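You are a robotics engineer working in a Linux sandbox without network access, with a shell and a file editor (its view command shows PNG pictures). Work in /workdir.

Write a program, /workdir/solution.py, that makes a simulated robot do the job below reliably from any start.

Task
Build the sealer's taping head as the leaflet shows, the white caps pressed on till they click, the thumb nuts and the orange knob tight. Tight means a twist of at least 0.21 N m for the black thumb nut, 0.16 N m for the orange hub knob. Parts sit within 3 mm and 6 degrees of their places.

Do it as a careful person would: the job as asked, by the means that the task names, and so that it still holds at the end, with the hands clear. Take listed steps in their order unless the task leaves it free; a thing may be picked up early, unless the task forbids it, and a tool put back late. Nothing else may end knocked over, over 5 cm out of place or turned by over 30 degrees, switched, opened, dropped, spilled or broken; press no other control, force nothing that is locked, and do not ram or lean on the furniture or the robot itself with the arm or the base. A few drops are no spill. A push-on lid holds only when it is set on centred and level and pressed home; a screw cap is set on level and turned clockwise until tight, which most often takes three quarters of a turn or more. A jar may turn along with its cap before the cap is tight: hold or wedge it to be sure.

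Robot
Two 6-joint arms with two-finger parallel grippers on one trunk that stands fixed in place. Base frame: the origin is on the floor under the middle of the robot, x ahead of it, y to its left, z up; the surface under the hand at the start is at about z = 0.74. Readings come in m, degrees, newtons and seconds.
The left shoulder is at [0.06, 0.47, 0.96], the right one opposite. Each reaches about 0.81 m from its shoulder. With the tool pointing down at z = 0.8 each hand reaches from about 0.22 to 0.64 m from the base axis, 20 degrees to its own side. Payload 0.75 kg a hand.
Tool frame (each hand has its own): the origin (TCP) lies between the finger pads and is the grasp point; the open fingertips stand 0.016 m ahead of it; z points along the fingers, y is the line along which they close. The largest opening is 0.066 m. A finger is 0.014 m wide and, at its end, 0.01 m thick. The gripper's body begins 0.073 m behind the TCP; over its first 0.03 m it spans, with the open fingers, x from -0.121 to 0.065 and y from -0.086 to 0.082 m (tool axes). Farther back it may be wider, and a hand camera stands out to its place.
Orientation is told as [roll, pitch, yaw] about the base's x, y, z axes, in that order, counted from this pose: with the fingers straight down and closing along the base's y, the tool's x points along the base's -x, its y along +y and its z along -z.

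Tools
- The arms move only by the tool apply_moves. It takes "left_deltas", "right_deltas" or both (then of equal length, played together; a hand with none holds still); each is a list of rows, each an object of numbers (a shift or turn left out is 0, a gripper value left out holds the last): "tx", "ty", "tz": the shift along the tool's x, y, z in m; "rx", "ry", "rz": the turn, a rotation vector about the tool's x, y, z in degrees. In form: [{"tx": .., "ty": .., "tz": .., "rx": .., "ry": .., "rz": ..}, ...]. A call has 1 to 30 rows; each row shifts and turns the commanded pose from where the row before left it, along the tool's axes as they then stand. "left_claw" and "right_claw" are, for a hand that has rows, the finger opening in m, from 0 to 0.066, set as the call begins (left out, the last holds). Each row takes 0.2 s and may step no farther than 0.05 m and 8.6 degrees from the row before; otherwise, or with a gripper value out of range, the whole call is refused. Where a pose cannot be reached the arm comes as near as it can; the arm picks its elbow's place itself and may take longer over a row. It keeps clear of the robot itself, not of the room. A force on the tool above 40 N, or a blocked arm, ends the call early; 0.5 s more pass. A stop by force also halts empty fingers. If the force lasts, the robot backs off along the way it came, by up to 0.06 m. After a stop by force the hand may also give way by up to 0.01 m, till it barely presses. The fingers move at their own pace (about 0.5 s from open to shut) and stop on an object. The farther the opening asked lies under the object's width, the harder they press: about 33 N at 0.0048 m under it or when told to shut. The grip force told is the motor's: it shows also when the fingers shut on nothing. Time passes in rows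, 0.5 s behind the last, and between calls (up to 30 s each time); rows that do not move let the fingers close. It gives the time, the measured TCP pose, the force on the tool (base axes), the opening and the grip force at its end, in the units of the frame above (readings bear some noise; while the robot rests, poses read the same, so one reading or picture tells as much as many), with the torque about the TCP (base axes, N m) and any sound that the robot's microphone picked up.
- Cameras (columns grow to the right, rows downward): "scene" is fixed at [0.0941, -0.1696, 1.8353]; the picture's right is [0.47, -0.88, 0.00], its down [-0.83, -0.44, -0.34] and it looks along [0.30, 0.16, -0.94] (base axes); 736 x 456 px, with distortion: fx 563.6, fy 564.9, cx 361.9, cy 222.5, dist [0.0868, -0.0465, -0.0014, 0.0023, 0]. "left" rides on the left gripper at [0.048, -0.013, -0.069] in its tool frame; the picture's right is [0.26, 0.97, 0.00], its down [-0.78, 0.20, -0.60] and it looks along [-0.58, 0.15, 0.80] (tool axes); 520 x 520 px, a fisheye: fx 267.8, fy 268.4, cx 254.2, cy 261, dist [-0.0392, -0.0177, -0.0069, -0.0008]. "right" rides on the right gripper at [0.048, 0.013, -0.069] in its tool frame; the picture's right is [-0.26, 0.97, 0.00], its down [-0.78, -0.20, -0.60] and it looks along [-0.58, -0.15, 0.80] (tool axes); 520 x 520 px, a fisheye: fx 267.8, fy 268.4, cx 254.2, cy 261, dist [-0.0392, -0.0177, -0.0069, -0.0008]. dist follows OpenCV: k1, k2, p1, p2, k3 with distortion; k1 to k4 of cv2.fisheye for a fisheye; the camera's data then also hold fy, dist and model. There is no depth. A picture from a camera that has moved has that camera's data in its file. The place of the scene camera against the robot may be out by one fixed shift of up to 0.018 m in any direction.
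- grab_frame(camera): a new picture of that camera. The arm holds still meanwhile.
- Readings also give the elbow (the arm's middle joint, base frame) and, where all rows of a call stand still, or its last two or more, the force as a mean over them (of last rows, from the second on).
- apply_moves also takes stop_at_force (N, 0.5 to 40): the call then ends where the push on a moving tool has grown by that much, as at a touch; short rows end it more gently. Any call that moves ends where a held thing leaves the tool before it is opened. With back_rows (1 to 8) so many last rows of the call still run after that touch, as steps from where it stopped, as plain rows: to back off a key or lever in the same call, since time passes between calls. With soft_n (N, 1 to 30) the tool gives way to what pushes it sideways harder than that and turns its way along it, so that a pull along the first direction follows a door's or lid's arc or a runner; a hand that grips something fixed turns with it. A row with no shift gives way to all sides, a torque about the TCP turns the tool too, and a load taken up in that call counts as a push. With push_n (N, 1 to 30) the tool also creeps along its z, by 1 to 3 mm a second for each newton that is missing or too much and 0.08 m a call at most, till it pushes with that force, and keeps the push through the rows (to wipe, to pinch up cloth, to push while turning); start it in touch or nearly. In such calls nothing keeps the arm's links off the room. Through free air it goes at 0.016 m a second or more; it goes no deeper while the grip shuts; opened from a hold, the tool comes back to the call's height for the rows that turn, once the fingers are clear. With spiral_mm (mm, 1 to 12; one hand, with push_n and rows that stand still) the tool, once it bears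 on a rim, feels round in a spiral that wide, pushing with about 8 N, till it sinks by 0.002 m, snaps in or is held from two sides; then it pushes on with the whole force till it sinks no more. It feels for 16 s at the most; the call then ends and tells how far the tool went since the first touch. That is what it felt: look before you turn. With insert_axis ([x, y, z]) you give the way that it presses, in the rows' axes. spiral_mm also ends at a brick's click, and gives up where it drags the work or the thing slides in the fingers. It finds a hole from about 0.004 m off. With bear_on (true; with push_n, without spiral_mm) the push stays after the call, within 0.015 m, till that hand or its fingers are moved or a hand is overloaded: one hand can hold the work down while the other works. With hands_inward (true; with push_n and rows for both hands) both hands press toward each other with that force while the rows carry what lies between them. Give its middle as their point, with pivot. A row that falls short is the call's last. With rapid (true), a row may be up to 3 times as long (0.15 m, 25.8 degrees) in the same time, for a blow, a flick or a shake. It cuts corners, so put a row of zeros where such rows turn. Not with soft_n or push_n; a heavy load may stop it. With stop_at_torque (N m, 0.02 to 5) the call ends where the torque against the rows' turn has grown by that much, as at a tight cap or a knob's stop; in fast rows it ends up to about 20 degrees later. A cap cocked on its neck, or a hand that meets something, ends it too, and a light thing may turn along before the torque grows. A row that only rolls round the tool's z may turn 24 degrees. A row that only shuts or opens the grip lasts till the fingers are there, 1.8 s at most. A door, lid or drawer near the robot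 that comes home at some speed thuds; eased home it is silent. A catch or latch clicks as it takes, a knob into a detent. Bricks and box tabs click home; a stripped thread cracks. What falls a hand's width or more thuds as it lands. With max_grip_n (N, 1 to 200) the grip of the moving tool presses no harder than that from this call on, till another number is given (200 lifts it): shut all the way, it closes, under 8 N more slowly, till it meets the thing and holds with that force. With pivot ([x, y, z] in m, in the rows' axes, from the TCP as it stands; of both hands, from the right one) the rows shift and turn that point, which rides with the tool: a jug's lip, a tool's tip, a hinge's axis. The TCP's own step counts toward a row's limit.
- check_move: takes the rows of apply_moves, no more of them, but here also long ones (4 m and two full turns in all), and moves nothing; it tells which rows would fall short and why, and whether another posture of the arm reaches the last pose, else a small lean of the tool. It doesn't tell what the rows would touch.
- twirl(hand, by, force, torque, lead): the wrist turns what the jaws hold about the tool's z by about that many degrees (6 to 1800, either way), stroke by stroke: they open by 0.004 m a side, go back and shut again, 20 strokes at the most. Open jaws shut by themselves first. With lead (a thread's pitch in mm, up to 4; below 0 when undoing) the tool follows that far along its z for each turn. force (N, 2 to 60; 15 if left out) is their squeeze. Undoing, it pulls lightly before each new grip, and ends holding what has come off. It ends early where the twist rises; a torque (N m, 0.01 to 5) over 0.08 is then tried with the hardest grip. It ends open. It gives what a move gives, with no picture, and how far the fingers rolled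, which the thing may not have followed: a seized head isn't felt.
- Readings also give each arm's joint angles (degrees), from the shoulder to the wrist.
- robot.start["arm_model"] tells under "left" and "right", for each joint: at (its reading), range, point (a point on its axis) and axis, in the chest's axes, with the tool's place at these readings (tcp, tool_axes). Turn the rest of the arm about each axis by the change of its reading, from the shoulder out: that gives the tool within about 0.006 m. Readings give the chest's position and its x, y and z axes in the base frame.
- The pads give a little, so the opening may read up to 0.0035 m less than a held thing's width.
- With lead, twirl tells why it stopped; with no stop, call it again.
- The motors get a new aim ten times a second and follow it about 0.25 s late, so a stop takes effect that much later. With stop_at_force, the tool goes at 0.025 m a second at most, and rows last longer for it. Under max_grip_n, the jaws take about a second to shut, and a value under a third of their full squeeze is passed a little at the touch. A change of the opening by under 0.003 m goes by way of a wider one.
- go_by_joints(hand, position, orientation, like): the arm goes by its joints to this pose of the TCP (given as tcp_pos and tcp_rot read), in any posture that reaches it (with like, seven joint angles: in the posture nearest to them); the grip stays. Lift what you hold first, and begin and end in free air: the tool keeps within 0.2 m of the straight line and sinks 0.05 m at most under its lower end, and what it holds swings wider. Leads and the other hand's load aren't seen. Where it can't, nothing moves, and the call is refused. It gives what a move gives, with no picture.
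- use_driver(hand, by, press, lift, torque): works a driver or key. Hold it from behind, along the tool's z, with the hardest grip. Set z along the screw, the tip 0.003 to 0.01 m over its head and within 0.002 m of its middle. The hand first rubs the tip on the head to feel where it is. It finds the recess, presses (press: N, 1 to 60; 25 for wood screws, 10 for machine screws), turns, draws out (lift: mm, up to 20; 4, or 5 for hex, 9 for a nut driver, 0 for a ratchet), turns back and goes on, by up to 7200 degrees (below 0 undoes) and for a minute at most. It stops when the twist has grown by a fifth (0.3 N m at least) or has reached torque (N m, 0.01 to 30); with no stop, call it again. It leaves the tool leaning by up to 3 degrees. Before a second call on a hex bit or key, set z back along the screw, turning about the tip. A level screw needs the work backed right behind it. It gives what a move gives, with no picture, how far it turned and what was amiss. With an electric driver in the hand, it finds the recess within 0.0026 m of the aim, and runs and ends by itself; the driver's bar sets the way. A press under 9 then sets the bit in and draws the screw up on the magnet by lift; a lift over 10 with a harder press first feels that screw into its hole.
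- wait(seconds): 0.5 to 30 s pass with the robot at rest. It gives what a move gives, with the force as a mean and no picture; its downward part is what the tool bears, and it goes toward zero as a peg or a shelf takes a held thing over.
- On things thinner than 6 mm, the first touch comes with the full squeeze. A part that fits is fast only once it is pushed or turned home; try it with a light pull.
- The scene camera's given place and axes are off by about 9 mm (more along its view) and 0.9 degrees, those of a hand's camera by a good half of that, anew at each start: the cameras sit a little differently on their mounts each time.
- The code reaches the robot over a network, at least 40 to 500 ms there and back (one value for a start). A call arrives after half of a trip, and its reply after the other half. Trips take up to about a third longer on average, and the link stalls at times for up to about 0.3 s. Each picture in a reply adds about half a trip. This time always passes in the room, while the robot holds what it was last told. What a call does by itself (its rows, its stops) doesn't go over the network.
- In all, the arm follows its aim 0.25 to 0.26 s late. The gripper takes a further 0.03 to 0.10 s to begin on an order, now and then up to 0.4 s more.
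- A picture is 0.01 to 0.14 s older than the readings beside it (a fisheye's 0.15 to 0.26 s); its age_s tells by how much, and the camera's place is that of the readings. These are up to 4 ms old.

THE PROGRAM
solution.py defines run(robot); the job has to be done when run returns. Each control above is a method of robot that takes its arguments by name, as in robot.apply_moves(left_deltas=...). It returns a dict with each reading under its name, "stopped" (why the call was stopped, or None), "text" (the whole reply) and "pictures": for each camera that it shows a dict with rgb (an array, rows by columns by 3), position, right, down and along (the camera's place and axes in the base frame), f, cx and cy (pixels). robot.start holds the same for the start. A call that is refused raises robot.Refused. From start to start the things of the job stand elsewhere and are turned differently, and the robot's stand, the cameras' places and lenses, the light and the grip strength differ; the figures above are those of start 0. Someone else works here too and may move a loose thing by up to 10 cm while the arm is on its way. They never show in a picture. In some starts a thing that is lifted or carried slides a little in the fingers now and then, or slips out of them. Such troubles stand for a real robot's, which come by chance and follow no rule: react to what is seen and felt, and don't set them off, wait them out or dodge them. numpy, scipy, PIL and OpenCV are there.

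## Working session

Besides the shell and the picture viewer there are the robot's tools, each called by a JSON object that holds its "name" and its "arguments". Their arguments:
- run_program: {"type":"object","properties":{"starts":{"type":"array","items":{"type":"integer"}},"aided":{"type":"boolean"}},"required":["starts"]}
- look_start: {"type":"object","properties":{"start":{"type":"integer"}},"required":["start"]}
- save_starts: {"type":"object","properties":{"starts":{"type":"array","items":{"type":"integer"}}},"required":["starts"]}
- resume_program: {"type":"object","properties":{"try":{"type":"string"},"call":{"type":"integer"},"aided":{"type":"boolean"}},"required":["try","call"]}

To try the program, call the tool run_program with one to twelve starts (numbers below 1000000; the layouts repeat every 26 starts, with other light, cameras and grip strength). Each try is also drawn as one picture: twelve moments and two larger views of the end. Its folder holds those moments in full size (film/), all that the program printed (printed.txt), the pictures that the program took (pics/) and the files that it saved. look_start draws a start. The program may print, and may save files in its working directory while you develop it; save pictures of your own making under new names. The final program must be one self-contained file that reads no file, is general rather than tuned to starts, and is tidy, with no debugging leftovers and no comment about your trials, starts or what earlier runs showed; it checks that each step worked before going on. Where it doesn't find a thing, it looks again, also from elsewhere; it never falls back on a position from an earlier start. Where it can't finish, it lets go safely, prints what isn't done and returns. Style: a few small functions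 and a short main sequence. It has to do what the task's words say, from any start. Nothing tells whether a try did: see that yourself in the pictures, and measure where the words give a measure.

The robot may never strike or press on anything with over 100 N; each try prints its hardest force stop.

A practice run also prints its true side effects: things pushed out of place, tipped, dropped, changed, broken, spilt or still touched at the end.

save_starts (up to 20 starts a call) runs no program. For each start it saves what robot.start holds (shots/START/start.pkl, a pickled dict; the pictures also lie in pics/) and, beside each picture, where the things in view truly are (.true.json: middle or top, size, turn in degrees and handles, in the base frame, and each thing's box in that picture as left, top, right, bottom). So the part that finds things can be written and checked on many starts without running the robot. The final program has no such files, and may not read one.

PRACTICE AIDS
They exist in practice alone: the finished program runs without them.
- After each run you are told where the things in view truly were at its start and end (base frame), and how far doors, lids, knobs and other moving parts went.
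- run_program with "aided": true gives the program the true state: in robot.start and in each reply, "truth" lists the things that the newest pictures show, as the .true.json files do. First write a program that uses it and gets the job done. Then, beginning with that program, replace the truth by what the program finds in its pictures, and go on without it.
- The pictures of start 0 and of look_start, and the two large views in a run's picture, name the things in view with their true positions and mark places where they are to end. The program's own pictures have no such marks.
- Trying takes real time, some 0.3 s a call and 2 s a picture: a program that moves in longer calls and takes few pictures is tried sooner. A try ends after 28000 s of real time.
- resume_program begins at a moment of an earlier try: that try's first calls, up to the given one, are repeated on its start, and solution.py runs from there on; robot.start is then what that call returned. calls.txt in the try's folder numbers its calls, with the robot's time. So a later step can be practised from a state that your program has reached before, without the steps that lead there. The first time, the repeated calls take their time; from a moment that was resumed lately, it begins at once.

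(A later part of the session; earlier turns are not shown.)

```bash
cd /workdir; awk 'NR%6==0' tmp/load.txt | cut -c1-120 | tail -22; grep -v ' free n\|  fit \|  cam ' runs/014_start2/log.txt | sed 's/  */ /g' | cut -c1-420
```

```text
19:56:03 0.09 0.15 0.13 1/123 5065 3.4 129576 python3.13 0.4 15288 python3.13 0.4 0 kdamond.0
19:57:03 0.03 0.12 0.12 1/123 5107 0.6 129576 python3.13 0.4 15288 python3.13 0.3 0 kdamond.0
19:58:03 0.01 0.10 0.11 1/123 5150 0.4 15288 python3.13 0.4 129576 python3.13 0.3 13832 process_api
19:59:03 0.00 0.08 0.10 2/123 5192 0.4 15288 python3.13 0.3 13832 process_api 0.2 129576 python3.13
20:00:03 0.00 0.06 0.09 1/123 5234 0.4 15288 python3.13 0.3 13832 process_api 0.2 129576 python3.13
20:01:03 0.00 0.05 0.08 2/123 5276 0.4 15288 python3.13 0.3 13832 process_api 0.2 129576 python3.13
20:02:03 0.00 0.04 0.08 2/123 5318 0.4 15288 python3.13 0.3 13832 process_api 0.1 129576 python3.13
20:03:04 0.00 0.03 0.07 2/123 5360 0.4 15288 python3.13 0.3 13832 process_api 0.1 129576 python3.13
20:04:04 0.00 0.02 0.06 2/123 5403 0.4 15288 python3.13 0.3 14592 process_api 0.2 136932 python3.13
20:05:04 0.00 0.01 0.06 2/124 5446 0.4 15288 python3.13 0.3 142504 python3.13 0.3 14612 process_api
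20:06:04 0.00 0.01 0.05 2/124 5488 0.4 15288 python3.13 0.3 142540 python3.13 0.3 14620 process_api
20:07:04 0.00 0.00 0.05 2/124 5530 0.4 15288 python3.13 0.3 142608 python3.13 0.3 14640 process_api
20:08:04 0.05 0.01 0.05 1/124 5572 0.4 15288 python3.13 0.3 142636 python3.13 0.3 14640 process_api
20:09:04 0.02 0.01 0.04 2/124 5614 0.4 15288 python3.13 0.3 154536 python3.13 0.3 14640 process_api
20:10:04 0.00 0.00 0.04 1/123 5656 0.4 15288 python3.13 0.4 142704 python3.13 0.3 14640 process_api
20:11:04 0.00 0.00 0.03 1/123 5698 0.4 15288 python3.13 0.4 142704 python3.13 0.3 14644 process_api
20:12:04 0.00 0.00 0.02 2/123 5740 0.4 15288 python3.13 0.3 142704 python3.13 0.3 14972 process_api
20:13:04 0.00 0.00 0.02 2/124 5783 0.4 156220 python3.13 0.4 15288 python3.13 0.3 14644 process_api
20:14:05 0.00 0.00 0.01 1/124 5825 0.4 142732 python3.13 0.4 15288 python3.13 0.3 14644 process_api
20:15:05 0.00 0.00 0.01 1/124 5867 0.4 142732 python3.13 0.4 15288 python3.13 0.3 14644 process_api
20:16:05 0.00 0.00 0.00 1/124 5909 0.4 15288 python3.13 0.4 142732 python3.13 0.3 14644 process_api
20:17:05 0.00 0.00 0.00 2/121 5951 0.4 15288 python3.13 0.3 14632 process_api 0.1 0 kdamond.0
 247 0.0 MOVE nut(264 79 748 t0L s0.32) 0.4500000000000007 True left
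 253 570.0 l touch n3 to [261.4 81.2 772.7] miss [-0.9 0.6 -1.1][0.3 0.1 -0.1] F[-2.2 3.0 4.3] T[0.19 0.16 0.06]
 254 571.6 l touch n3 to [262.1 80.7 760.9] miss [0.6 -1.4 1.6][-0.7 -0.2 -0.3] F[0.1 -2.1 3.6] T[0.26 0.12 -0.01]
 256 574.2 call left_claw=0.0 gap 26.3 grip 21.0 F[0.4 0.0 1.8] T[-0.02 -0.10 0.00] 
 256 574.2 AIM_AT
 265 591.4 l touch n1 to [417.8 235.2 829.7] miss [-0.0 -0.8 -0.5][0.1 0.2 0.1] F[-7.0 3.8 1.4] T[-0.01 0.05 0.03]
 266 593.0 l touch n2 to [417.8 234.4 824.7] miss [0.1 -0.1 2.8][-0.1 0.1 0.0] F[-1.8 0.4 11.2] T[0.14 0.42 0.04]
 266 593.0 H 7.54524401259842
 267 594.8 l touch n2 to [417.9 234.3 830.5] miss [1.0 0.1 1.1][-0.1 -0.5 -0.1] F[3.7 -2.8 -5.0] T[-0.25 -0.18 0.04]
 267 594.8 PULL 11.608948094371456 F[3.7 -2.8 -5.0] T[-0.25 -0.18 0.04]
 268 596.4 l touch n2 to [418.9 234.4 834.6] miss [0.0 0.4 -1.1][0.2 0.2 0.0] F[-0.4 -0.2 -6.1] T[-0.21 -0.22 0.03]
 268 596.4 PULL 13.519511066583593 F[-0.4 -0.2 -6.1] T[-0.21 -0.22 0.03]
 269 598.0 l touch n2 to [418.9 234.8 836.5] miss [0.1 0.2 -0.4][-0.1 -0.1 0.1] F[-0.7 -1.3 -6.1] T[-0.18 -0.23 0.00]
 269 598.0 PULL 16.11574440677387 F[-0.7 -1.3 -6.1] T[-0.18 -0.23 0.00]
 270 598.9 RESYNC 0.8999999999999773 [0.3 -0.5 0.2] F[5.2 -3.1 0.0] T[0.21 0.17 0.00]
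 274 603.8 l touch n3 to [419.8 235.5 870.5] miss [2.3 -0.2 1.5][0.1 -0.5 -0.0] F[1.3 -1.5 4.5] T[0.23 0.22 -0.04]
 275 605.5 l touch n3 to [418.8 235.3 857.5] miss [0.7 -0.4 -0.0][0.1 0.0 0.3] F[-0.6 0.6 4.4] T[0.21 0.21 -0.03]
 276 607.0 l touch n3 to [417.8 235.2 844.5] miss [0.4 0.7 -0.5][0.0 -0.0 -0.0] F[1.0 -1.5 4.9] T[0.24 0.22 -0.01]
 277 639.2 call hand=left by=1800 force=15 torque=0.3 lead=1.25 gap 26.5 grip 12.4 F[3.7 -3.2 1.0] T[0.07 0.25 0.01] fingers rolled: 244.0 | strokes: 5 | stopped: the arm has no room for the strokes
 277 639.2 . ['stops so far: 1, the hardest at 44 N']
 277 639.2 TWIRL 32.200000000000045 [1.3 -1.2 0.0][0.4 0.0 -118.5] h [ 0.3 -1. 23.9] [-33.8 23.6 100.1 0.7 55.1 165.4] the arm has no room for the strokes ['fingers rolled: 244.0', 'strokes: 5', 'stopped: the arm has no room for the strokes']
 278 666.5 call hand=left by=1800 force=15 torque=0.3 lead=1.25 gap 26.7 grip 12.7 F[-5.5 2.9 0.1] T[-0.27 -0.28 0.02] fingers rolled: 3.0 | strokes: 3 | stopped: the arm has no room for the strokes
 278 666.5 . ['stops so far: 1, the hardest at 44 N']
 278 666.5 TWIRL 27.299999999999955 [-0.6 -0.1 -0.2][-0.1 -0.0 9.3] h [-0.2 -0.7 24.1] [-33.8 23.5 100.3 0.6 55.1 174.9] the arm has no room for the strokes ['fingers rolled: 3.0', 'strokes: 3', 'stopped: the arm has no room for the strokes']
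 279 667.3 RESYNC 0.7999999999999545 [0.1 0.0 -0.1] F[-2.6 1.5 0.2] T[-0.26 -0.11 0.00]
 286 684.5 l touch n3 to [380.2 200.4 866.0] miss [-4.1 -1.5 10.4][-1.2 -2.1 1.1] F[6.4 -8.0 -1.9] T[0.27 0.17 0.09]
 287 688.5 call gap 36.7 grip 0.0 F[2.6 -1.1 3.6] T[0.19 0.15 0.11] left hand out of reach, approached as far as the arm can: row 17 (row 17: joint 6 at its end (1 is at the shoulder); short by 0.007 m and 2.0 degrees)
 289 692.0 call gap 36.7 grip 0.1 F[3.4 -4.6 1.1] T[0.22 0.14 0.17] left hand out of reach, approached as far as the arm can: row 1 (row 1: joint 6 at its end (1 is at the shoulder); short by 0.004 m and 2.0 degrees)
 291 695.6 call gap 36.7 grip 0.0 F[5.0 -7.4 -3.0] T[0.22 0.07 0.15] left hand out of reach, approached as far as the arm can: row 6 (row 6: joint 6 at its end (1 is at the shoulder); short by 0.003 m and 2.0 degrees)
 292 697.2 AT [-63.4 -30.3 30.3]
 295 700.8 CURVE free cw gap 36.7 F[4.3 -7.8 -2.2] T[0.27 0.08 0.19] 0.2:0.23 0.2:0.24 0.5:0.19
 296 701.6 RESYNC 0.8000000000000682 [0.2 -0.3 0.1] F[2.9 -3.8 -1.1] T[0.20 0.02 0.11]
 299 705.2 CURVE free ccw gap 36.7 F[-0.2 -0.1 0.3] T[0.06 0.00 0.08] -2.1:0.06 -3.2:0.04 -5.4:0.08
 300 706.0 RESYNC 0.7999999999999545 [0.0 0.0 0.0] F[1.8 -0.2 -0.9] T[0.01 0.04 0.01]
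 301 707.2 call left_claw=0.0 gap 0.0 grip 15.6 F[-0.9 2.3 -1.1] T[-0.24 -0.08 -0.17] 
 313 721.7 CURVE undo gap 0.0 F[0.2 2.1 -1.5] T[-0.26 -0.05 -0.18] -1.3:0.20 -2.5:0.04 -4.2:-0.19 -5.6:0.18 -7.2:0.18 -8.8:-0.21 -10.6:0.19 -11.7:-0.05 -13.0:0.05 -14.7:-0.09 -16.1:-0.18 -17.8:-0.18
 314 722.5 RESYNC 0.7999999999999545 [0.0 -0.1 0.1] F[-0.4 1.5 -1.9] T[-0.26 -0.04 -0.14]
 316 726.1 call gap 36.2 grip 0.1 F[1.0 -3.3 -3.9] T[0.27 0.12 0.20] left hand out of reach, approached as far as the arm can: row 9 (row 9: joint 6 at its end (1 is at the shoulder); short by 0.004 m and 3.0 degrees)
 318 730.0 call gap 35.6 grip 0.1 F[5.7 -6.2 2.3] T[0.22 0.17 0.22] left hand out of reach, approached as far as the arm can: row 1 (row 1: joint 6 at its end (1 is at the shoulder); short by 0.004 m and 2.0 degrees)
 320 731.9 call gap 35.6 grip 0.0 F[3.6 -4.6 3.6] T[0.23 0.18 0.18] left hand out of reach, approached as far as the arm can: row 2 (row 2: joint 6 at its end (1 is at the shoulder); short by 0.003 m and 2.0 degrees)
 322 733.9 call left_claw=0.0 gap 0.1 grip 16.6 F[1.7 -2.1 -0.9] T[-0.15 -0.02 -0.06] 
 342 758.0 CURVE cw 7 gap 0.1 F[0.0 -1.5 4.1] T[0.19 -0.03 0.21] -0.0:0.19 -0.1:0.16 0.1:0.19 0.1:0.16 0.2:0.09 0.1:0.06 0.5:0.25 0.4:0.20 0.3:0.06 0.2:0.07 -0.2:0.11 0.0:0.09 -0.5:0.19 -0.2:0.09 -0.2:0.24 -0.2:0.25 -0.3:0.23 -0.1:0.17 0.7:0.25 0.6:0.21
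 343 758.8 RESYNC 0.7999999999999545 [0.2 0.0 0.1] F[-0.4 1.0 -1.5] T[-0.09 -0.03 -0.11]
 345 760.8 call gap 35.3 grip 0.1 F[1.5 -3.0 5.6] T[0.30 0.07 0.20] left hand out of reach, approached as far as the arm can: row 1 (row 1: joint 6 at its end (1 is at the shoulder); short by 0.009 m and 1.0 degrees)
 347 763.4 l touch n3 to [362.9 207.2 843.0] miss [-2.7 -2.1 -0.7][-1.3 -1.4 0.8] F[-3.0 4.0 12.2] T[0.36 0.19 0.10]
 348 765.0 call gap 35.5 grip 0.0 F[-5.8 1.7 16.2] T[0.37 0.40 0.15] left hand out of reach, approached as far as the arm can: row 5 (row 5: joint 6 at its end (1 is at the shoulder); short by 0.004 m and 2.0 degrees)
 348 765.0 l touch n5 to [365.9 208.8 842.9] miss [-5.1 -4.0 -0.8][-2.0 -3.2 2.1] F[-5.8 1.7 16.2] T[0.37 0.40 0.15]
 349 766.0 call gap 35.3 grip 0.1 F[-9.3 7.7 19.4] T[0.51 0.52 0.05] left hand out of reach, approached as far as the arm can: row 2 (row 2: joint 6 at its end (1 is at the shoulder); short by 0.003 m and 1.0 degrees)
 349 766.0 l touch n7 to [369.0 210.3 842.8] miss [-7.8 -5.9 -1.2][-3.4 -4.5 3.4] F[-9.3 7.7 19.4] T[0.51 0.52 0.05]
 350 767.0 call gap 35.9 grip 0.1 F[-14.2 12.0 28.3] T[0.63 0.91 0.15] left hand out of reach, approached as far as the arm can: row 2 (row 2: joint 6 at its end (1 is at the shoulder); short by 0.003 m and 1.0 degrees)
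 350 767.0 l touch n10 to [372.1 211.9 842.7] miss [-10.4 -7.5 -1.1][-4.4 -6.0 5.2] F[-14.2 12.0 28.3] T[0.63 0.91 0.15]
 351 768.2 call gap 36.2 grip 1.1 F[-4.4 3.6 8.7] T[-0.08 0.52 -0.24] stopped in row 3 (left hand): the force on the tool passed its limit at 48 N
 351 768.2 . ['stops so far: 2, the hardest at 48 N']
 351 768.2 l touch n12 to [375.1 213.4 842.6] miss [-13.4 -9.2 -0.6][-5.4 -7.7 6.4] F[-4.4 3.6 8.7] T[-0.08 0.52 -0.24]
 352 769.0 call gap 36.9 grip 0.9 F[-4.0 2.9 8.0] T[0.11 0.44 -0.09] left hand out of reach, approached as far as the arm can: row 1 (row 1: joint 6 at its end (1 is at the shoulder); short by 0.008 m and 2.0 degrees)
 353 769.8 call gap 36.1 grip 0.5 F[-5.2 2.1 9.8] T[0.47 0.34 0.05] left hand out of reach, approached as far as the arm can: row 1 (row 1: joint 6 at its end (1 is at the shoulder); short by 0.003 m and 2.0 degrees)
 354 770.8 call gap 36.5 grip 1.0 F[-10.7 4.1 14.6] T[0.51 0.65 0.18] left hand out of reach, approached as far as the arm can: row 2 (row 2: joint 6 at its end (1 is at the shoulder); short by 0.004 m and 2.0 degrees)
 354 770.8 AT [-55.3 -30.9 22.3]
 355 772.0 call left_claw=0.0 gap 0.0 grip 16.9 F[-2.0 0.2 4.2] T[0.22 -0.03 0.25] 
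 375 796.1 CURVE cw 10 gap 0.0 F[-0.2 -0.3 7.8] T[-0.07 -0.04 -0.02] 1.1:0.16 -0.0:0.14 -0.2:0.13 -0.3:0.23 0.4:0.25 0.4:0.22 -0.0:0.18 0.3:0.27 0.4:0.20 0.6:0.03 0.9:0.07 0.8:0.05 0.0:0.16 0.8:0.14 1.1:0.09 -0.0:0.17 0.5:0.25 0.3:0.20 -0.1:0.28 0.9:-0.02
 376 797.0 RESYNC 0.8999999999999773 [0.6 -0.4 1.1] F[-0.2 1.8 3.7] T[-0.16 0.19 -0.20]
 378 799.2 call gap 35.2 grip 0.2 F[1.4 -2.6 -1.6] T[0.13 -0.28 0.16] left hand out of reach, approached as far as the arm can: row 2 (row 2: joint 6 at its end (1 is at the shoulder); short by 0.008 m and 1.0 degrees)
 380 801.4 call gap 35.9 grip 0.1 F[3.5 -7.2 -5.7] T[0.15 -0.18 0.17] left hand out of reach, approached as far as the arm can: row 3 (row 3: joint 6 at its end (1 is at the shoulder); short by 0.004 m and 1.0 degrees)
 380 801.4 l touch n3 to [370.2 199.3 850.3] miss [-1.0 -5.6 10.6][-3.2 -2.6 -0.1] F[3.5 -7.2 -5.7] T[0.15 -0.18 0.17]
 381 802.4 call gap 35.9 grip 0.1 F[3.5 -6.7 -3.2] T[0.12 -0.14 0.27] left hand out of reach, approached as far as the arm can: row 2 (row 2: joint 6 at its end (1 is at the shoulder); short by 0.003 m and 2.0 degrees)
 382 803.6 call gap 35.9 grip 0.0 F[0.6 -2.9 -1.7] T[0.17 -0.20 0.22] left hand out of reach, approached as far as the arm can: row 2 (row 2: joint 6 at its end (1 is at the shoulder); short by 0.003 m and 2.0 degrees)
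 383 804.6 call gap 35.9 grip 0.1 F[0.8 -2.1 -2.5] T[0.16 -0.20 0.18] left hand out of reach, approached as far as the arm can: row 2 (row 2: joint 6 at its end (1 is at the shoulder); short by 0.003 m and 2.0 degrees)
 383 804.6 AT [-45.7 -39.9 38.6]
 384 805.8 call left_claw=0.0 gap 0.0 grip 17.0 F[-0.2 0.5 -1.3] T[0.10 -0.06 0.03] 
 404 830.0 CURVE cw 13 gap 0.0 F[0.8 -0.2 3.4] T[-0.01 0.19 0.00] 0.8:-0.08 -0.7:0.01 -0.8:-0.13 -1.0:-0.11 -0.7:-0.12 0.3:-0.11 0.3:0.13 0.7:0.10 -2.1:-0.11 0.1:-0.18 -0.5:-0.12 -0.8:-0.06 -0.4:0.18 0.0:-0.14 -0.6:-0.04 -0.4:-0.06 -0.7:0.17 -1.0:0.00 -0.5:-0.02 -0.3:0.00
 405 830.8 RESYNC 0.7999999999999545 [-0.1 0.3 -0.2] F[0.0 1.1 -0.9] T[0.02 -0.06 -0.03]
 407 832.9 call gap 36.2 grip 0.1 F[-4.2 1.6 0.9] T[-0.01 -0.24 0.19] left hand out of reach, approached as far as the arm can: row 1 (row 1: joint 6 at its end (1 is at the shoulder); short by 0.004 m and 2.0 degrees)
 408 834.2 call gap 36.2 grip 0.1 F[2.5 -4.1 -4.7] T[0.01 -0.23 0.12] left hand out of reach, approached as far as the arm can: row 3 (row 3: joint 6 at its end (1 is at the shoulder); short by 0.012 m and 1.0 degrees)
 409 834.2 MOVE nut(498 -386 748 t0L s0.61) 0.20906497266792382 True right
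 410 835.7 call gap 36.2 grip 0.0 F[3.8 -5.6 -3.4] T[-0.02 -0.13 0.15] left hand out of reach, approached as far as the arm can: row 1 (row 1: joint 6 at its end (1 is at the shoulder); short by 0.008 m and 1.0 degrees)
 417 854.3 r touch n3 to [498.1 -386.6 772.6] miss [-0.0 -0.3 0.0][-0.1 0.4 0.1] F[-4.3 -0.5 3.3] T[0.00 0.28 -0.05]
 418 855.9 r touch n3 to [498.2 -386.1 761.4] miss [3.6 -0.4 0.8][0.1 -0.4 0.2] F[2.5 0.7 3.3] T[-0.05 0.29 0.00]
 421 860.1 call right_claw=0.0 gap 26.9 grip 21.3 F[4.5 1.0 0.2] T[-0.01 0.00 -0.01] 
 421 860.1 AIM_AT
 432 886.5 r touch n1 to [418.3 -32.8 829.7] miss [3.5 -0.8 2.1][0.4 -0.2 0.1] F[-2.4 -0.9 2.5] T[-0.25 0.12 -0.03]
 433 888.4 r touch n3 to [421.8 -33.6 824.7] miss [1.7 1.1 4.9][0.2 -0.4 -0.0] F[1.7 1.8 3.4] T[-0.20 0.21 -0.03]
 433 888.4 H 9.633938487782924
 434 898.8 call push_n=8 spiral_mm=3 gap 26.7 grip 21.3 F[1.5 2.7 3.7] T[-0.03 0.18 0.01] the right tool went since the first touch: [0.0061, -0.0039, -0.007] | stopped in row 2 (right hand): it sank and bears again, or is held from two sides
 434 898.8 . ['stops so far: 2, the hardest at 48 N']
 434 898.8 pressed to [430.2 -35.7 822.3]
 434 898.8 H 2.3192268901996975
 435 899.6 RESYNC 0.8000000000000682 [-0.0 -0.3 1.2] F[-9.6 -11.2 -2.4] T[0.16 -0.18 0.01]
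 436 901.5 r touch n2 to [430.2 -36.1 826.5] miss [-0.4 0.2 -0.9][0.1 0.1 0.0] F[8.2 11.5 -2.9] T[-0.03 -0.05 -0.01]
 436 901.5 PULL 5.612684994099723 F[8.2 11.5 -2.9] T[-0.03 -0.05 -0.01]
 437 903.1 r touch n2 to [429.7 -35.8 828.6] miss [0.1 0.0 -1.3][0.1 -0.0 0.0] F[5.9 7.0 -4.0] T[0.15 -0.21 0.01]
 437 903.1 PULL 7.3410339305988686 F[5.9 7.0 -4.0] T[0.15 -0.21 0.01]
 438 904.7 r touch n2 to [429.8 -35.8 830.3] miss [-0.7 -1.4 -1.8][-0.3 0.1 0.0] F[6.4 8.4 -3.5] T[-0.19 0.19 -0.02]
 438 904.7 PULL 8.495290594622592 F[6.4 8.4 -3.5] T[-0.19 0.19 -0.02]
 439 905.5 RESYNC 0.7999999999999545 [0.6 1.0 -0.2] F[6.1 8.5 -0.2] T[-0.09 0.04 -0.02]
 443 910.1 r touch n2 to [425.3 -37.0 865.4] miss [0.8 1.7 4.5][0.6 -0.6 -0.1] F[1.0 1.3 3.7] T[-0.19 0.22 0.02]
 446 916.4 call hand=right by=1800 force=10 torque=0.3 lead=1.25 gap 0.0 grip 14.0 F[4.2 5.0 1.5] T[-0.25 0.12 0.00] fingers rolled: 0.0 | strokes: 0 | stopped: the jaws are shut, and hold nothing
 446 916.4 . ['stops so far: 2, the hardest at 48 N']
 446 916.4 TWIRL 3.2999999999999545 [0.2 -1.0 0.2][0.1 -0.0 -0.0] h [ 1.3 1.1 28.4] [ 51.6 52.9 46.4 -3.5 81.7 -84.7] the jaws are shut, and hold nothing ['fingers rolled: 0.0', 'strokes: 0', 'stopped: the jaws are shut, and hold nothing']
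 447 918.5 call hand=right by=1800 force=10 torque=0.3 lead=1.25 gap 0.0 grip 13.4 F[3.0 4.0 2.1] T[-0.18 0.08 0.01] fingers rolled: 0.0 | strokes: 0 | stopped: the jaws are shut, and hold nothing
 447 918.5 . ['stops so far: 2, the hardest at 48 N']
 447 918.5 TWIRL 2.1000000000000227 [0.1 0.2 0.5][-0.1 0.0 0.0] h [ 1.2 0.9 27.9] [ 51.6 53. 46.4 -3.5 81.8 -84.8] the jaws are shut, and hold nothing ['fingers rolled: 0.0', 'strokes: 0', 'stopped: the jaws are shut, and hold nothing']
 448 919.3 RESYNC 0.7999999999999545 [-0.2 0.1 1.8] F[-9.0 -11.4 -3.3] T[0.25 -0.13 0.03]
 454 927.4 r touch n3 to [418.5 -32.4 864.9] miss [1.1 -0.4 0.5][-0.0 -0.1 0.1] F[0.5 1.0 1.9] T[-0.26 0.13 0.01]
 455 929.0 r touch n3 to [418.4 -32.6 851.4] miss [0.4 0.4 1.1][0.2 -0.4 -0.2] F[2.3 3.1 3.7] T[-0.25 0.12 0.01]
 456 930.6 r touch n3 to [418.3 -32.8 838.0] miss [-0.2 0.7 0.6][0.2 0.0 -0.3] F[1.9 2.2 3.5] T[-0.28 0.15 -0.02]
 456 930.6 AT [-0.2 0.7 18.6]
 459 934.2 CURVE free cw gap 36.0 F[-6.0 -7.0 2.1] T[0.11 -0.11 0.08] 1.1:0.03 3.5:0.05 5.2:0.08
 460 935.0 RESYNC 0.7999999999999545 [-0.2 0.0 0.3] F[-8.4 -10.5 -2.3] T[0.23 -0.12 -0.01]
 463 938.6 CURVE free ccw gap 36.0 F[12.3 16.3 2.8] T[-0.26 0.10 -0.06] -1.8:0.04 -3.7:-0.02 -5.8:-0.06
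 464 939.4 RESYNC 0.7999999999999545 [-0.1 0.1 0.1] F[-1.7 -1.6 -2.7] T[0.05 -0.11 0.00]
 465 940.6 call right_claw=0.0 gap 7.3 grip 20.9 F[3.6 4.3 0.6] T[0.03 0.23 0.01] 
 477 955.1 CURVE undo gap 7.1 F[8.8 12.8 4.2] T[-0.34 0.14 -0.20] -0.3:-0.16 -2.0:-0.17 -3.5:-0.18 -4.9:-0.10 -6.8:-0.09 -8.1:-0.17 -9.5:-0.16 -10.9:-0.20 -12.7:-0.20 -14.0:-0.16 -15.6:-0.16 -17.0:-0.20
 478 955.9 RESYNC 0.7999999999999545 [-0.1 -0.1 -0.1] F[10.2 14.2 3.8] T[-0.41 0.31 -0.03]
 481 961.3 call right_claw=0.0 gap 7.1 grip 21.3 F[-4.7 -4.8 5.4] T[-0.03 -0.15 0.06] 
 501 985.5 CURVE cw 7 gap 7.3 F[-16.0 -20.0 1.7] T[0.21 -0.27 0.21] 1.7:0.17 3.5:0.15 5.7:0.16 7.6:0.16 9.8:0.14 11.7:0.15 13.7:0.14 15.5:0.10 17.7:0.12 19.7:0.14 21.7:0.14 23.7:0.09 25.8:0.11 28.0:0.11 29.9:0.11 31.7:0.17 33.5:0.18 35.7:0.18 37.7:0.14 39.8:0.21
 502 986.3 RESYNC 0.7999999999999545 [-0.1 0.0 -0.1] F[-2.3 -1.8 -2.3] T[0.10 -0.38 -0.03]
 506 994.7 r touch n1 to [418.3 -32.8 841.0] miss [0.8 0.3 0.2][0.2 -0.3 -0.1] F[3.9 6.1 3.5] T[-0.26 0.15 0.02]
 506 994.7 AT [ 0.8 0.3 21.2]
 507 995.9 call right_claw=0.0 gap 7.1 grip 20.7 F[-12.5 -15.1 2.0] T[0.20 -0.20 0.07] 
 527 1020.2 CURVE cw 10 gap 7.2 F[-2.4 -3.7 5.4] T[-0.18 0.11 0.17] 1.2:0.16 3.2:0.17 5.4:0.18 7.2:0.19 9.3:0.15 11.3:0.19 13.4:0.20 15.0:0.20 17.4:0.17 19.3:0.13 21.2:0.09 23.6:0.11 25.7:0.08 27.3:0.08 29.1:0.16 31.2:0.16 33.1:0.20 34.9:0.21 37.2:0.17 39.2:0.17
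 528 1021.0 RESYNC 0.7999999999999545 [-0.2 0.0 0.1] F[-13.0 -14.7 -9.0] T[0.30 -0.32 0.02]
 532 1029.8 r touch n2 to [418.3 -32.8 844.0] miss [1.2 1.4 2.5][0.5 -0.5 0.2] F[-4.8 -6.1 1.3] T[0.08 -0.09 0.00]
 534 1032.6 AT [-0.1 -0.2 23.3]
 535 1033.8 call right_claw=0.0 gap 7.1 grip 20.9 F[-0.2 -2.4 5.8] T[0.05 -0.01 0.01] 
 555 1058.1 CURVE cw 13 gap 7.7 F[0.8 0.9 3.8] T[-0.09 0.03 0.16] 1.2:0.23 3.5:0.18 5.6:0.18 7.6:0.11 9.1:0.22 11.5:0.15 13.5:0.11 15.4:0.20 17.6:0.19 19.6:0.18 21.5:0.15 23.6:0.15 25.6:0.15 27.6:0.06 29.3:0.17 31.4:0.21 33.3:0.19 35.7:0.18 37.3:0.20 39.2:0.16
 556 1059.0 RESYNC 0.900000000000091 [0.0 0.3 0.0] F[-5.7 -5.7 -5.6] T[0.33 -0.30 0.00]
 560 1067.2 MOVE nut(378 -368 748 t0L s0.56) 2.600381341810057 False right
 560 1067.2 MOVE nut(378 -368 748 t0L s0.56) right cost 2.6 open 45 tilt 0>0 tcp [0.0 0.0 20.0] via [266.0 -68.0 740.0]
 565 1077.8 r touch n3 to [378.8 -367.4 772.2] miss [0.7 -0.3 1.6][-0.0 -0.2 0.1] F[0.3 -0.3 4.3] T[-0.08 0.25 -0.06]
 566 1079.5 r touch n3 to [378.5 -367.4 760.9] miss [1.1 1.3 0.9][-0.1 -0.3 -0.1] F[3.0 0.8 4.6] T[-0.11 0.28 -0.04]
 569 1083.4 call right_claw=0.0 gap 26.6 grip 20.8 F[-3.7 -0.7 3.2] T[0.10 -0.28 0.07] 
 569 1083.4 PUT_DOWN
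 572 1091.5 r touch n2 to [265.3 -67.9 755.3] miss [-1.2 1.4 0.6][0.3 0.1 -0.2] F[0.8 2.9 3.8] T[-0.31 0.10 -0.02]
 573 1093.1 r touch n3 to [266.0 -68.0 746.0] miss [0.0 0.1 -1.5][0.1 -0.0 0.0] F[-1.3 -3.1 2.2] T[0.28 -0.14 -0.01]
 574 1094.7 r touch n2 to [266.0 -67.9 739.0] miss [-0.1 -1.0 1.9][-0.3 0.1 -0.0] F[-1.5 -1.5 9.7] T[-0.27 0.09 -0.05]
 584 1118.9 l touch n3 to [264.6 -68.5 771.3] miss [-1.5 1.2 -4.0][0.5 0.3 -0.1] F[-5.4 16.0 2.3] T[-0.15 -0.08 -0.03]
 585 1120.3 l touch n2 to [264.9 -68.9 761.2] miss [-0.2 0.6 1.1][0.1 0.0 0.1] F[-1.6 3.3 3.0] T[0.31 0.15 0.02]
 586 1121.5 call left_claw=0.0 gap 26.3 grip 21.1 F[-2.4 4.1 2.7] T[0.21 0.06 0.01] 
 586 1121.5 AIM_AT
 594 1135.8 l touch n1 to [341.1 113.0 829.7] miss [0.2 0.2 0.6][0.1 0.1 -0.1] F[4.5 -6.8 -2.9] T[0.23 0.21 0.01]
 595 1137.6 l touch n2 to [341.2 113.2 824.7] miss [1.6 -0.6 4.0][-0.2 -0.3 -0.1] F[-0.7 0.6 13.1] T[0.29 0.38 0.00]
 595 1137.6 H 8.69265637881993
 596 1139.5 l touch n2 to [342.9 112.6 831.7] miss [0.3 -0.1 -1.2][0.1 0.0 0.2] F[0.1 0.8 -5.8] T[-0.24 -0.16 -0.03]
 596 1139.5 PULL 10.496263920007863 F[0.1 0.8 -5.8] T[-0.24 -0.16 -0.03]
 597 1141.1 l touch n2 to [343.1 112.5 833.5] miss [0.3 -0.7 -0.5][-0.3 -0.1 0.1] F[3.2 -4.3 -4.4] T[-0.22 -0.14 -0.02]
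 597 1141.1 PULL 12.98371887964749 F[3.2 -4.3 -4.4] T[-0.22 -0.14 -0.02]
 598 1142.7 l touch n2 to [343.5 111.8 836.0] miss [0.1 0.3 -1.3][0.0 -0.1 -0.0] F[1.0 -1.7 -5.9] T[-0.24 -0.15 0.01]
 598 1142.7 PULL 14.68006545803495 F[1.0 -1.7 -5.9] T[-0.24 -0.15 0.01]
 599 1143.5 RESYNC 0.7999999999999545 [0.3 -0.3 0.2] F[0.0 -0.4 -1.4] T[-0.10 -0.17 -0.05]
 603 1148.7 l touch n3 to [343.6 110.7 870.6] miss [-0.4 -0.8 -0.0][0.1 0.1 -0.0] F[-1.2 -0.6 4.4] T[0.25 0.12 0.01]
 604 1150.3 l touch n3 to [342.3 111.9 859.1] miss [-0.5 -0.8 1.1][0.1 -0.2 -0.0] F[-0.1 -2.3 3.7] T[0.30 0.15 0.03]
 605 1151.9 l touch n3 to [341.1 113.0 847.5] miss [0.1 0.1 0.8][-0.2 -0.1 -0.2] F[0.1 -0.3 4.6] T[0.30 0.10 -0.02]
 606 1154.3 call hand=left by=1800 force=20 torque=0.3 lead=1.25 gap 0.0 grip 14.5 F[-0.9 -0.5 2.7] T[0.16 0.07 -0.07] fingers rolled: 0.0 | strokes: 0 | stopped: the jaws are shut, and hold nothing
 606 1154.3 . ['stops so far: 2, the hardest at 48 N']
 606 1154.3 TWIRL 2.3999999999998636 [0.0 0.4 0.9][-0.0 0.1 -0.1] h [-0.1 0.4 27.4] [-51.9 27.8 92.1 0. 59.6 -79.2] the jaws are shut, and hold nothing ['fingers rolled: 0.0', 'strokes: 0', 'stopped: the jaws are shut, and hold nothing']
 607 1156.5 call hand=left by=1800 force=20 torque=0.3 lead=1.25 gap 0.0 grip 14.5 F[-0.5 -0.6 3.3] T[0.18 0.05 -0.03] fingers rolled: 0.0 | strokes: 0 | stopped: the jaws are shut, and hold nothing
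 607 1156.5 . ['stops so far: 2, the hardest at 48 N']
 607 1156.5 TWIRL 2.2000000000000455 [-0.1 0.3 0.5][-0.1 -0.0 -0.1] h [-0.2 0.7 26.9] [-51.8 27.8 92.1 0. 59.6 -79.3] the jaws are shut, and hold nothing ['fingers rolled: 0.0', 'strokes: 0', 'stopped: the jaws are shut, and hold nothing']
 608 1157.4 RESYNC 0.900000000000091 [-0.0 0.1 0.1] F[-0.7 1.5 -1.1] T[-0.04 -0.14 -0.03]
 614 1165.4 l touch n3 to [341.6 113.2 861.4] miss [-0.9 -0.1 -0.1][-0.1 -0.1 -0.1] F[1.1 -1.5 4.0] T[0.25 0.16 -0.04]
 615 1167.0 l touch n3 to [341.3 113.1 849.7] miss [-0.3 -0.6 0.1][-0.1 -0.2 -0.0] F[1.4 -1.7 4.3] T[0.26 0.15 -0.03]
 616 1168.7 l touch n3 to [341.1 113.0 838.0] miss [0.2 -0.8 0.1][-0.3 0.3 -0.1] F[1.9 -1.0 4.0] T[0.20 0.12 -0.01]
 616 1168.7 AT [ 0.2 -0.8 18.1]
 619 1172.3 CURVE free cw gap 36.0 F[-1.0 3.5 1.8] T[-0.25 -0.26 0.03] 1.3:0.06 3.5:0.02 5.3:0.03
 620 1173.1 RESYNC 0.7999999999999545 [-0.0 0.1 0.1] F[-1.3 2.2 -0.7] T[-0.05 -0.12 -0.03]
 623 1176.7 CURVE free ccw gap 35.9 F[-1.6 1.4 -1.7] T[-0.08 -0.10 -0.03] -1.8:-0.06 -3.5:-0.03 -5.6:-0.03
 624 1177.5 RESYNC 0.7999999999999545 [0.1 0.1 0.2] F[-1.1 1.5 -1.8] T[-0.04 -0.11 -0.03]
 625 1178.7 call left_claw=0.0 gap 7.3 grip 20.8 F[0.4 0.1 0.0] T[0.05 -0.02 -0.02] 
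 637 1193.2 CURVE undo gap 7.3 F[-3.5 5.0 -1.0] T[-0.40 -0.16 -0.15] -0.8:-0.19 -2.1:-0.17 -3.7:-0.19 -5.2:-0.15 -6.7:-0.10 -8.1:-0.12 -9.8:-0.16 -11.4:-0.10 -12.8:-0.09 -14.2:-0.09 -15.5:-0.18 -17.3:-0.15
 638 1194.0 RESYNC 0.7999999999999545 [0.0 0.0 0.0] F[-1.1 0.6 0.0] T[0.03 -0.12 -0.04]
 642 1201.0 call left_claw=0.0 gap 7.4 grip 21.1 F[-3.5 1.3 3.8] T[-0.02 -0.21 -0.02] 
 662 1225.2 CURVE cw 7 gap 7.3 F[2.1 -2.6 1.9] T[-0.05 -0.12 0.13] 1.5:0.06 3.3:0.21 5.7:0.06 7.2:0.13 9.2:0.12 11.4:0.08 13.4:0.09 15.4:0.13 17.1:0.11 19.0:0.17 21.4:0.18 23.1:0.20 24.7:0.29 27.1:0.21 29.2:0.19 31.5:0.18 32.9:0.20 35.2:0.12 37.5:0.12 39.6:0.13
 663 1226.0 RESYNC 0.7999999999999545 [0.0 0.0 0.0] F[-0.8 -0.4 -4.6] T[0.22 -0.16 -0.01]
 667 1234.5 l touch n1 to [341.1 113.0 841.0] miss [-0.1 0.2 0.9][0.0 -0.1 -0.1] F[-3.7 4.1 2.5] T[0.04 -0.07 -0.07]
 667 1234.5 AT [-0.1 0.2 21.9]
 668 1235.7 call left_claw=0.0 gap 7.3 grip 20.8 F[-2.3 1.5 0.6] T[0.00 -0.14 -0.11] 
 688 1259.8 CURVE cw 10 gap 7.5 F[-0.9 -0.2 0.5] T[-0.25 -0.20 0.17] 1.3:0.12 3.1:0.15 5.2:0.16 7.0:0.15 9.4:0.10 11.3:0.16 13.1:0.16 15.2:0.19 17.4:0.15 18.7:0.25 20.8:0.27 23.0:0.22 24.9:0.21 26.7:0.19 29.4:0.16 31.0:0.16 33.1:0.16 35.6:0.10 37.2:0.14 39.0:0.17
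 689 1260.6 RESYNC 0.7999999999999545 [0.2 -0.1 0.1] F[-0.5 1.4 -2.9] T[0.05 -0.12 -0.02]
 693 1268.8 l touch n1 to [341.1 113.0 844.0] miss [-0.2 -0.1 2.4][-0.0 -0.2 0.0] F[0.5 -0.6 3.3] T[0.17 0.01 0.00]
 693 1268.8 AT [-0.2 -0.1 26.4]
 694 1270.0 call left_claw=0.0 gap 0.2 grip 15.4 F[0.3 -1.4 3.1] T[0.25 0.08 0.01] 
 714 1294.3 CURVE cw 13 gap 0.2 F[-1.9 2.9 4.5] T[-0.04 -0.09 0.05] 2.3:0.01 4.2:-0.01 5.9:0.07 8.3:0.03 9.9:0.09 11.6:0.10 14.2:0.01 15.7:0.08 18.2:0.03 19.8:0.08 22.1:0.02 24.1:-0.04 25.7:0.11 27.8:0.00 30.0:-0.01 31.8:-0.03 33.9:0.03 35.8:-0.01 38.0:0.00 39.9:0.05
 715 1295.1 RESYNC 0.7999999999999545 [0.0 0.0 0.0] F[-2.2 2.5 -2.3] T[-0.11 -0.17 -0.02]
```

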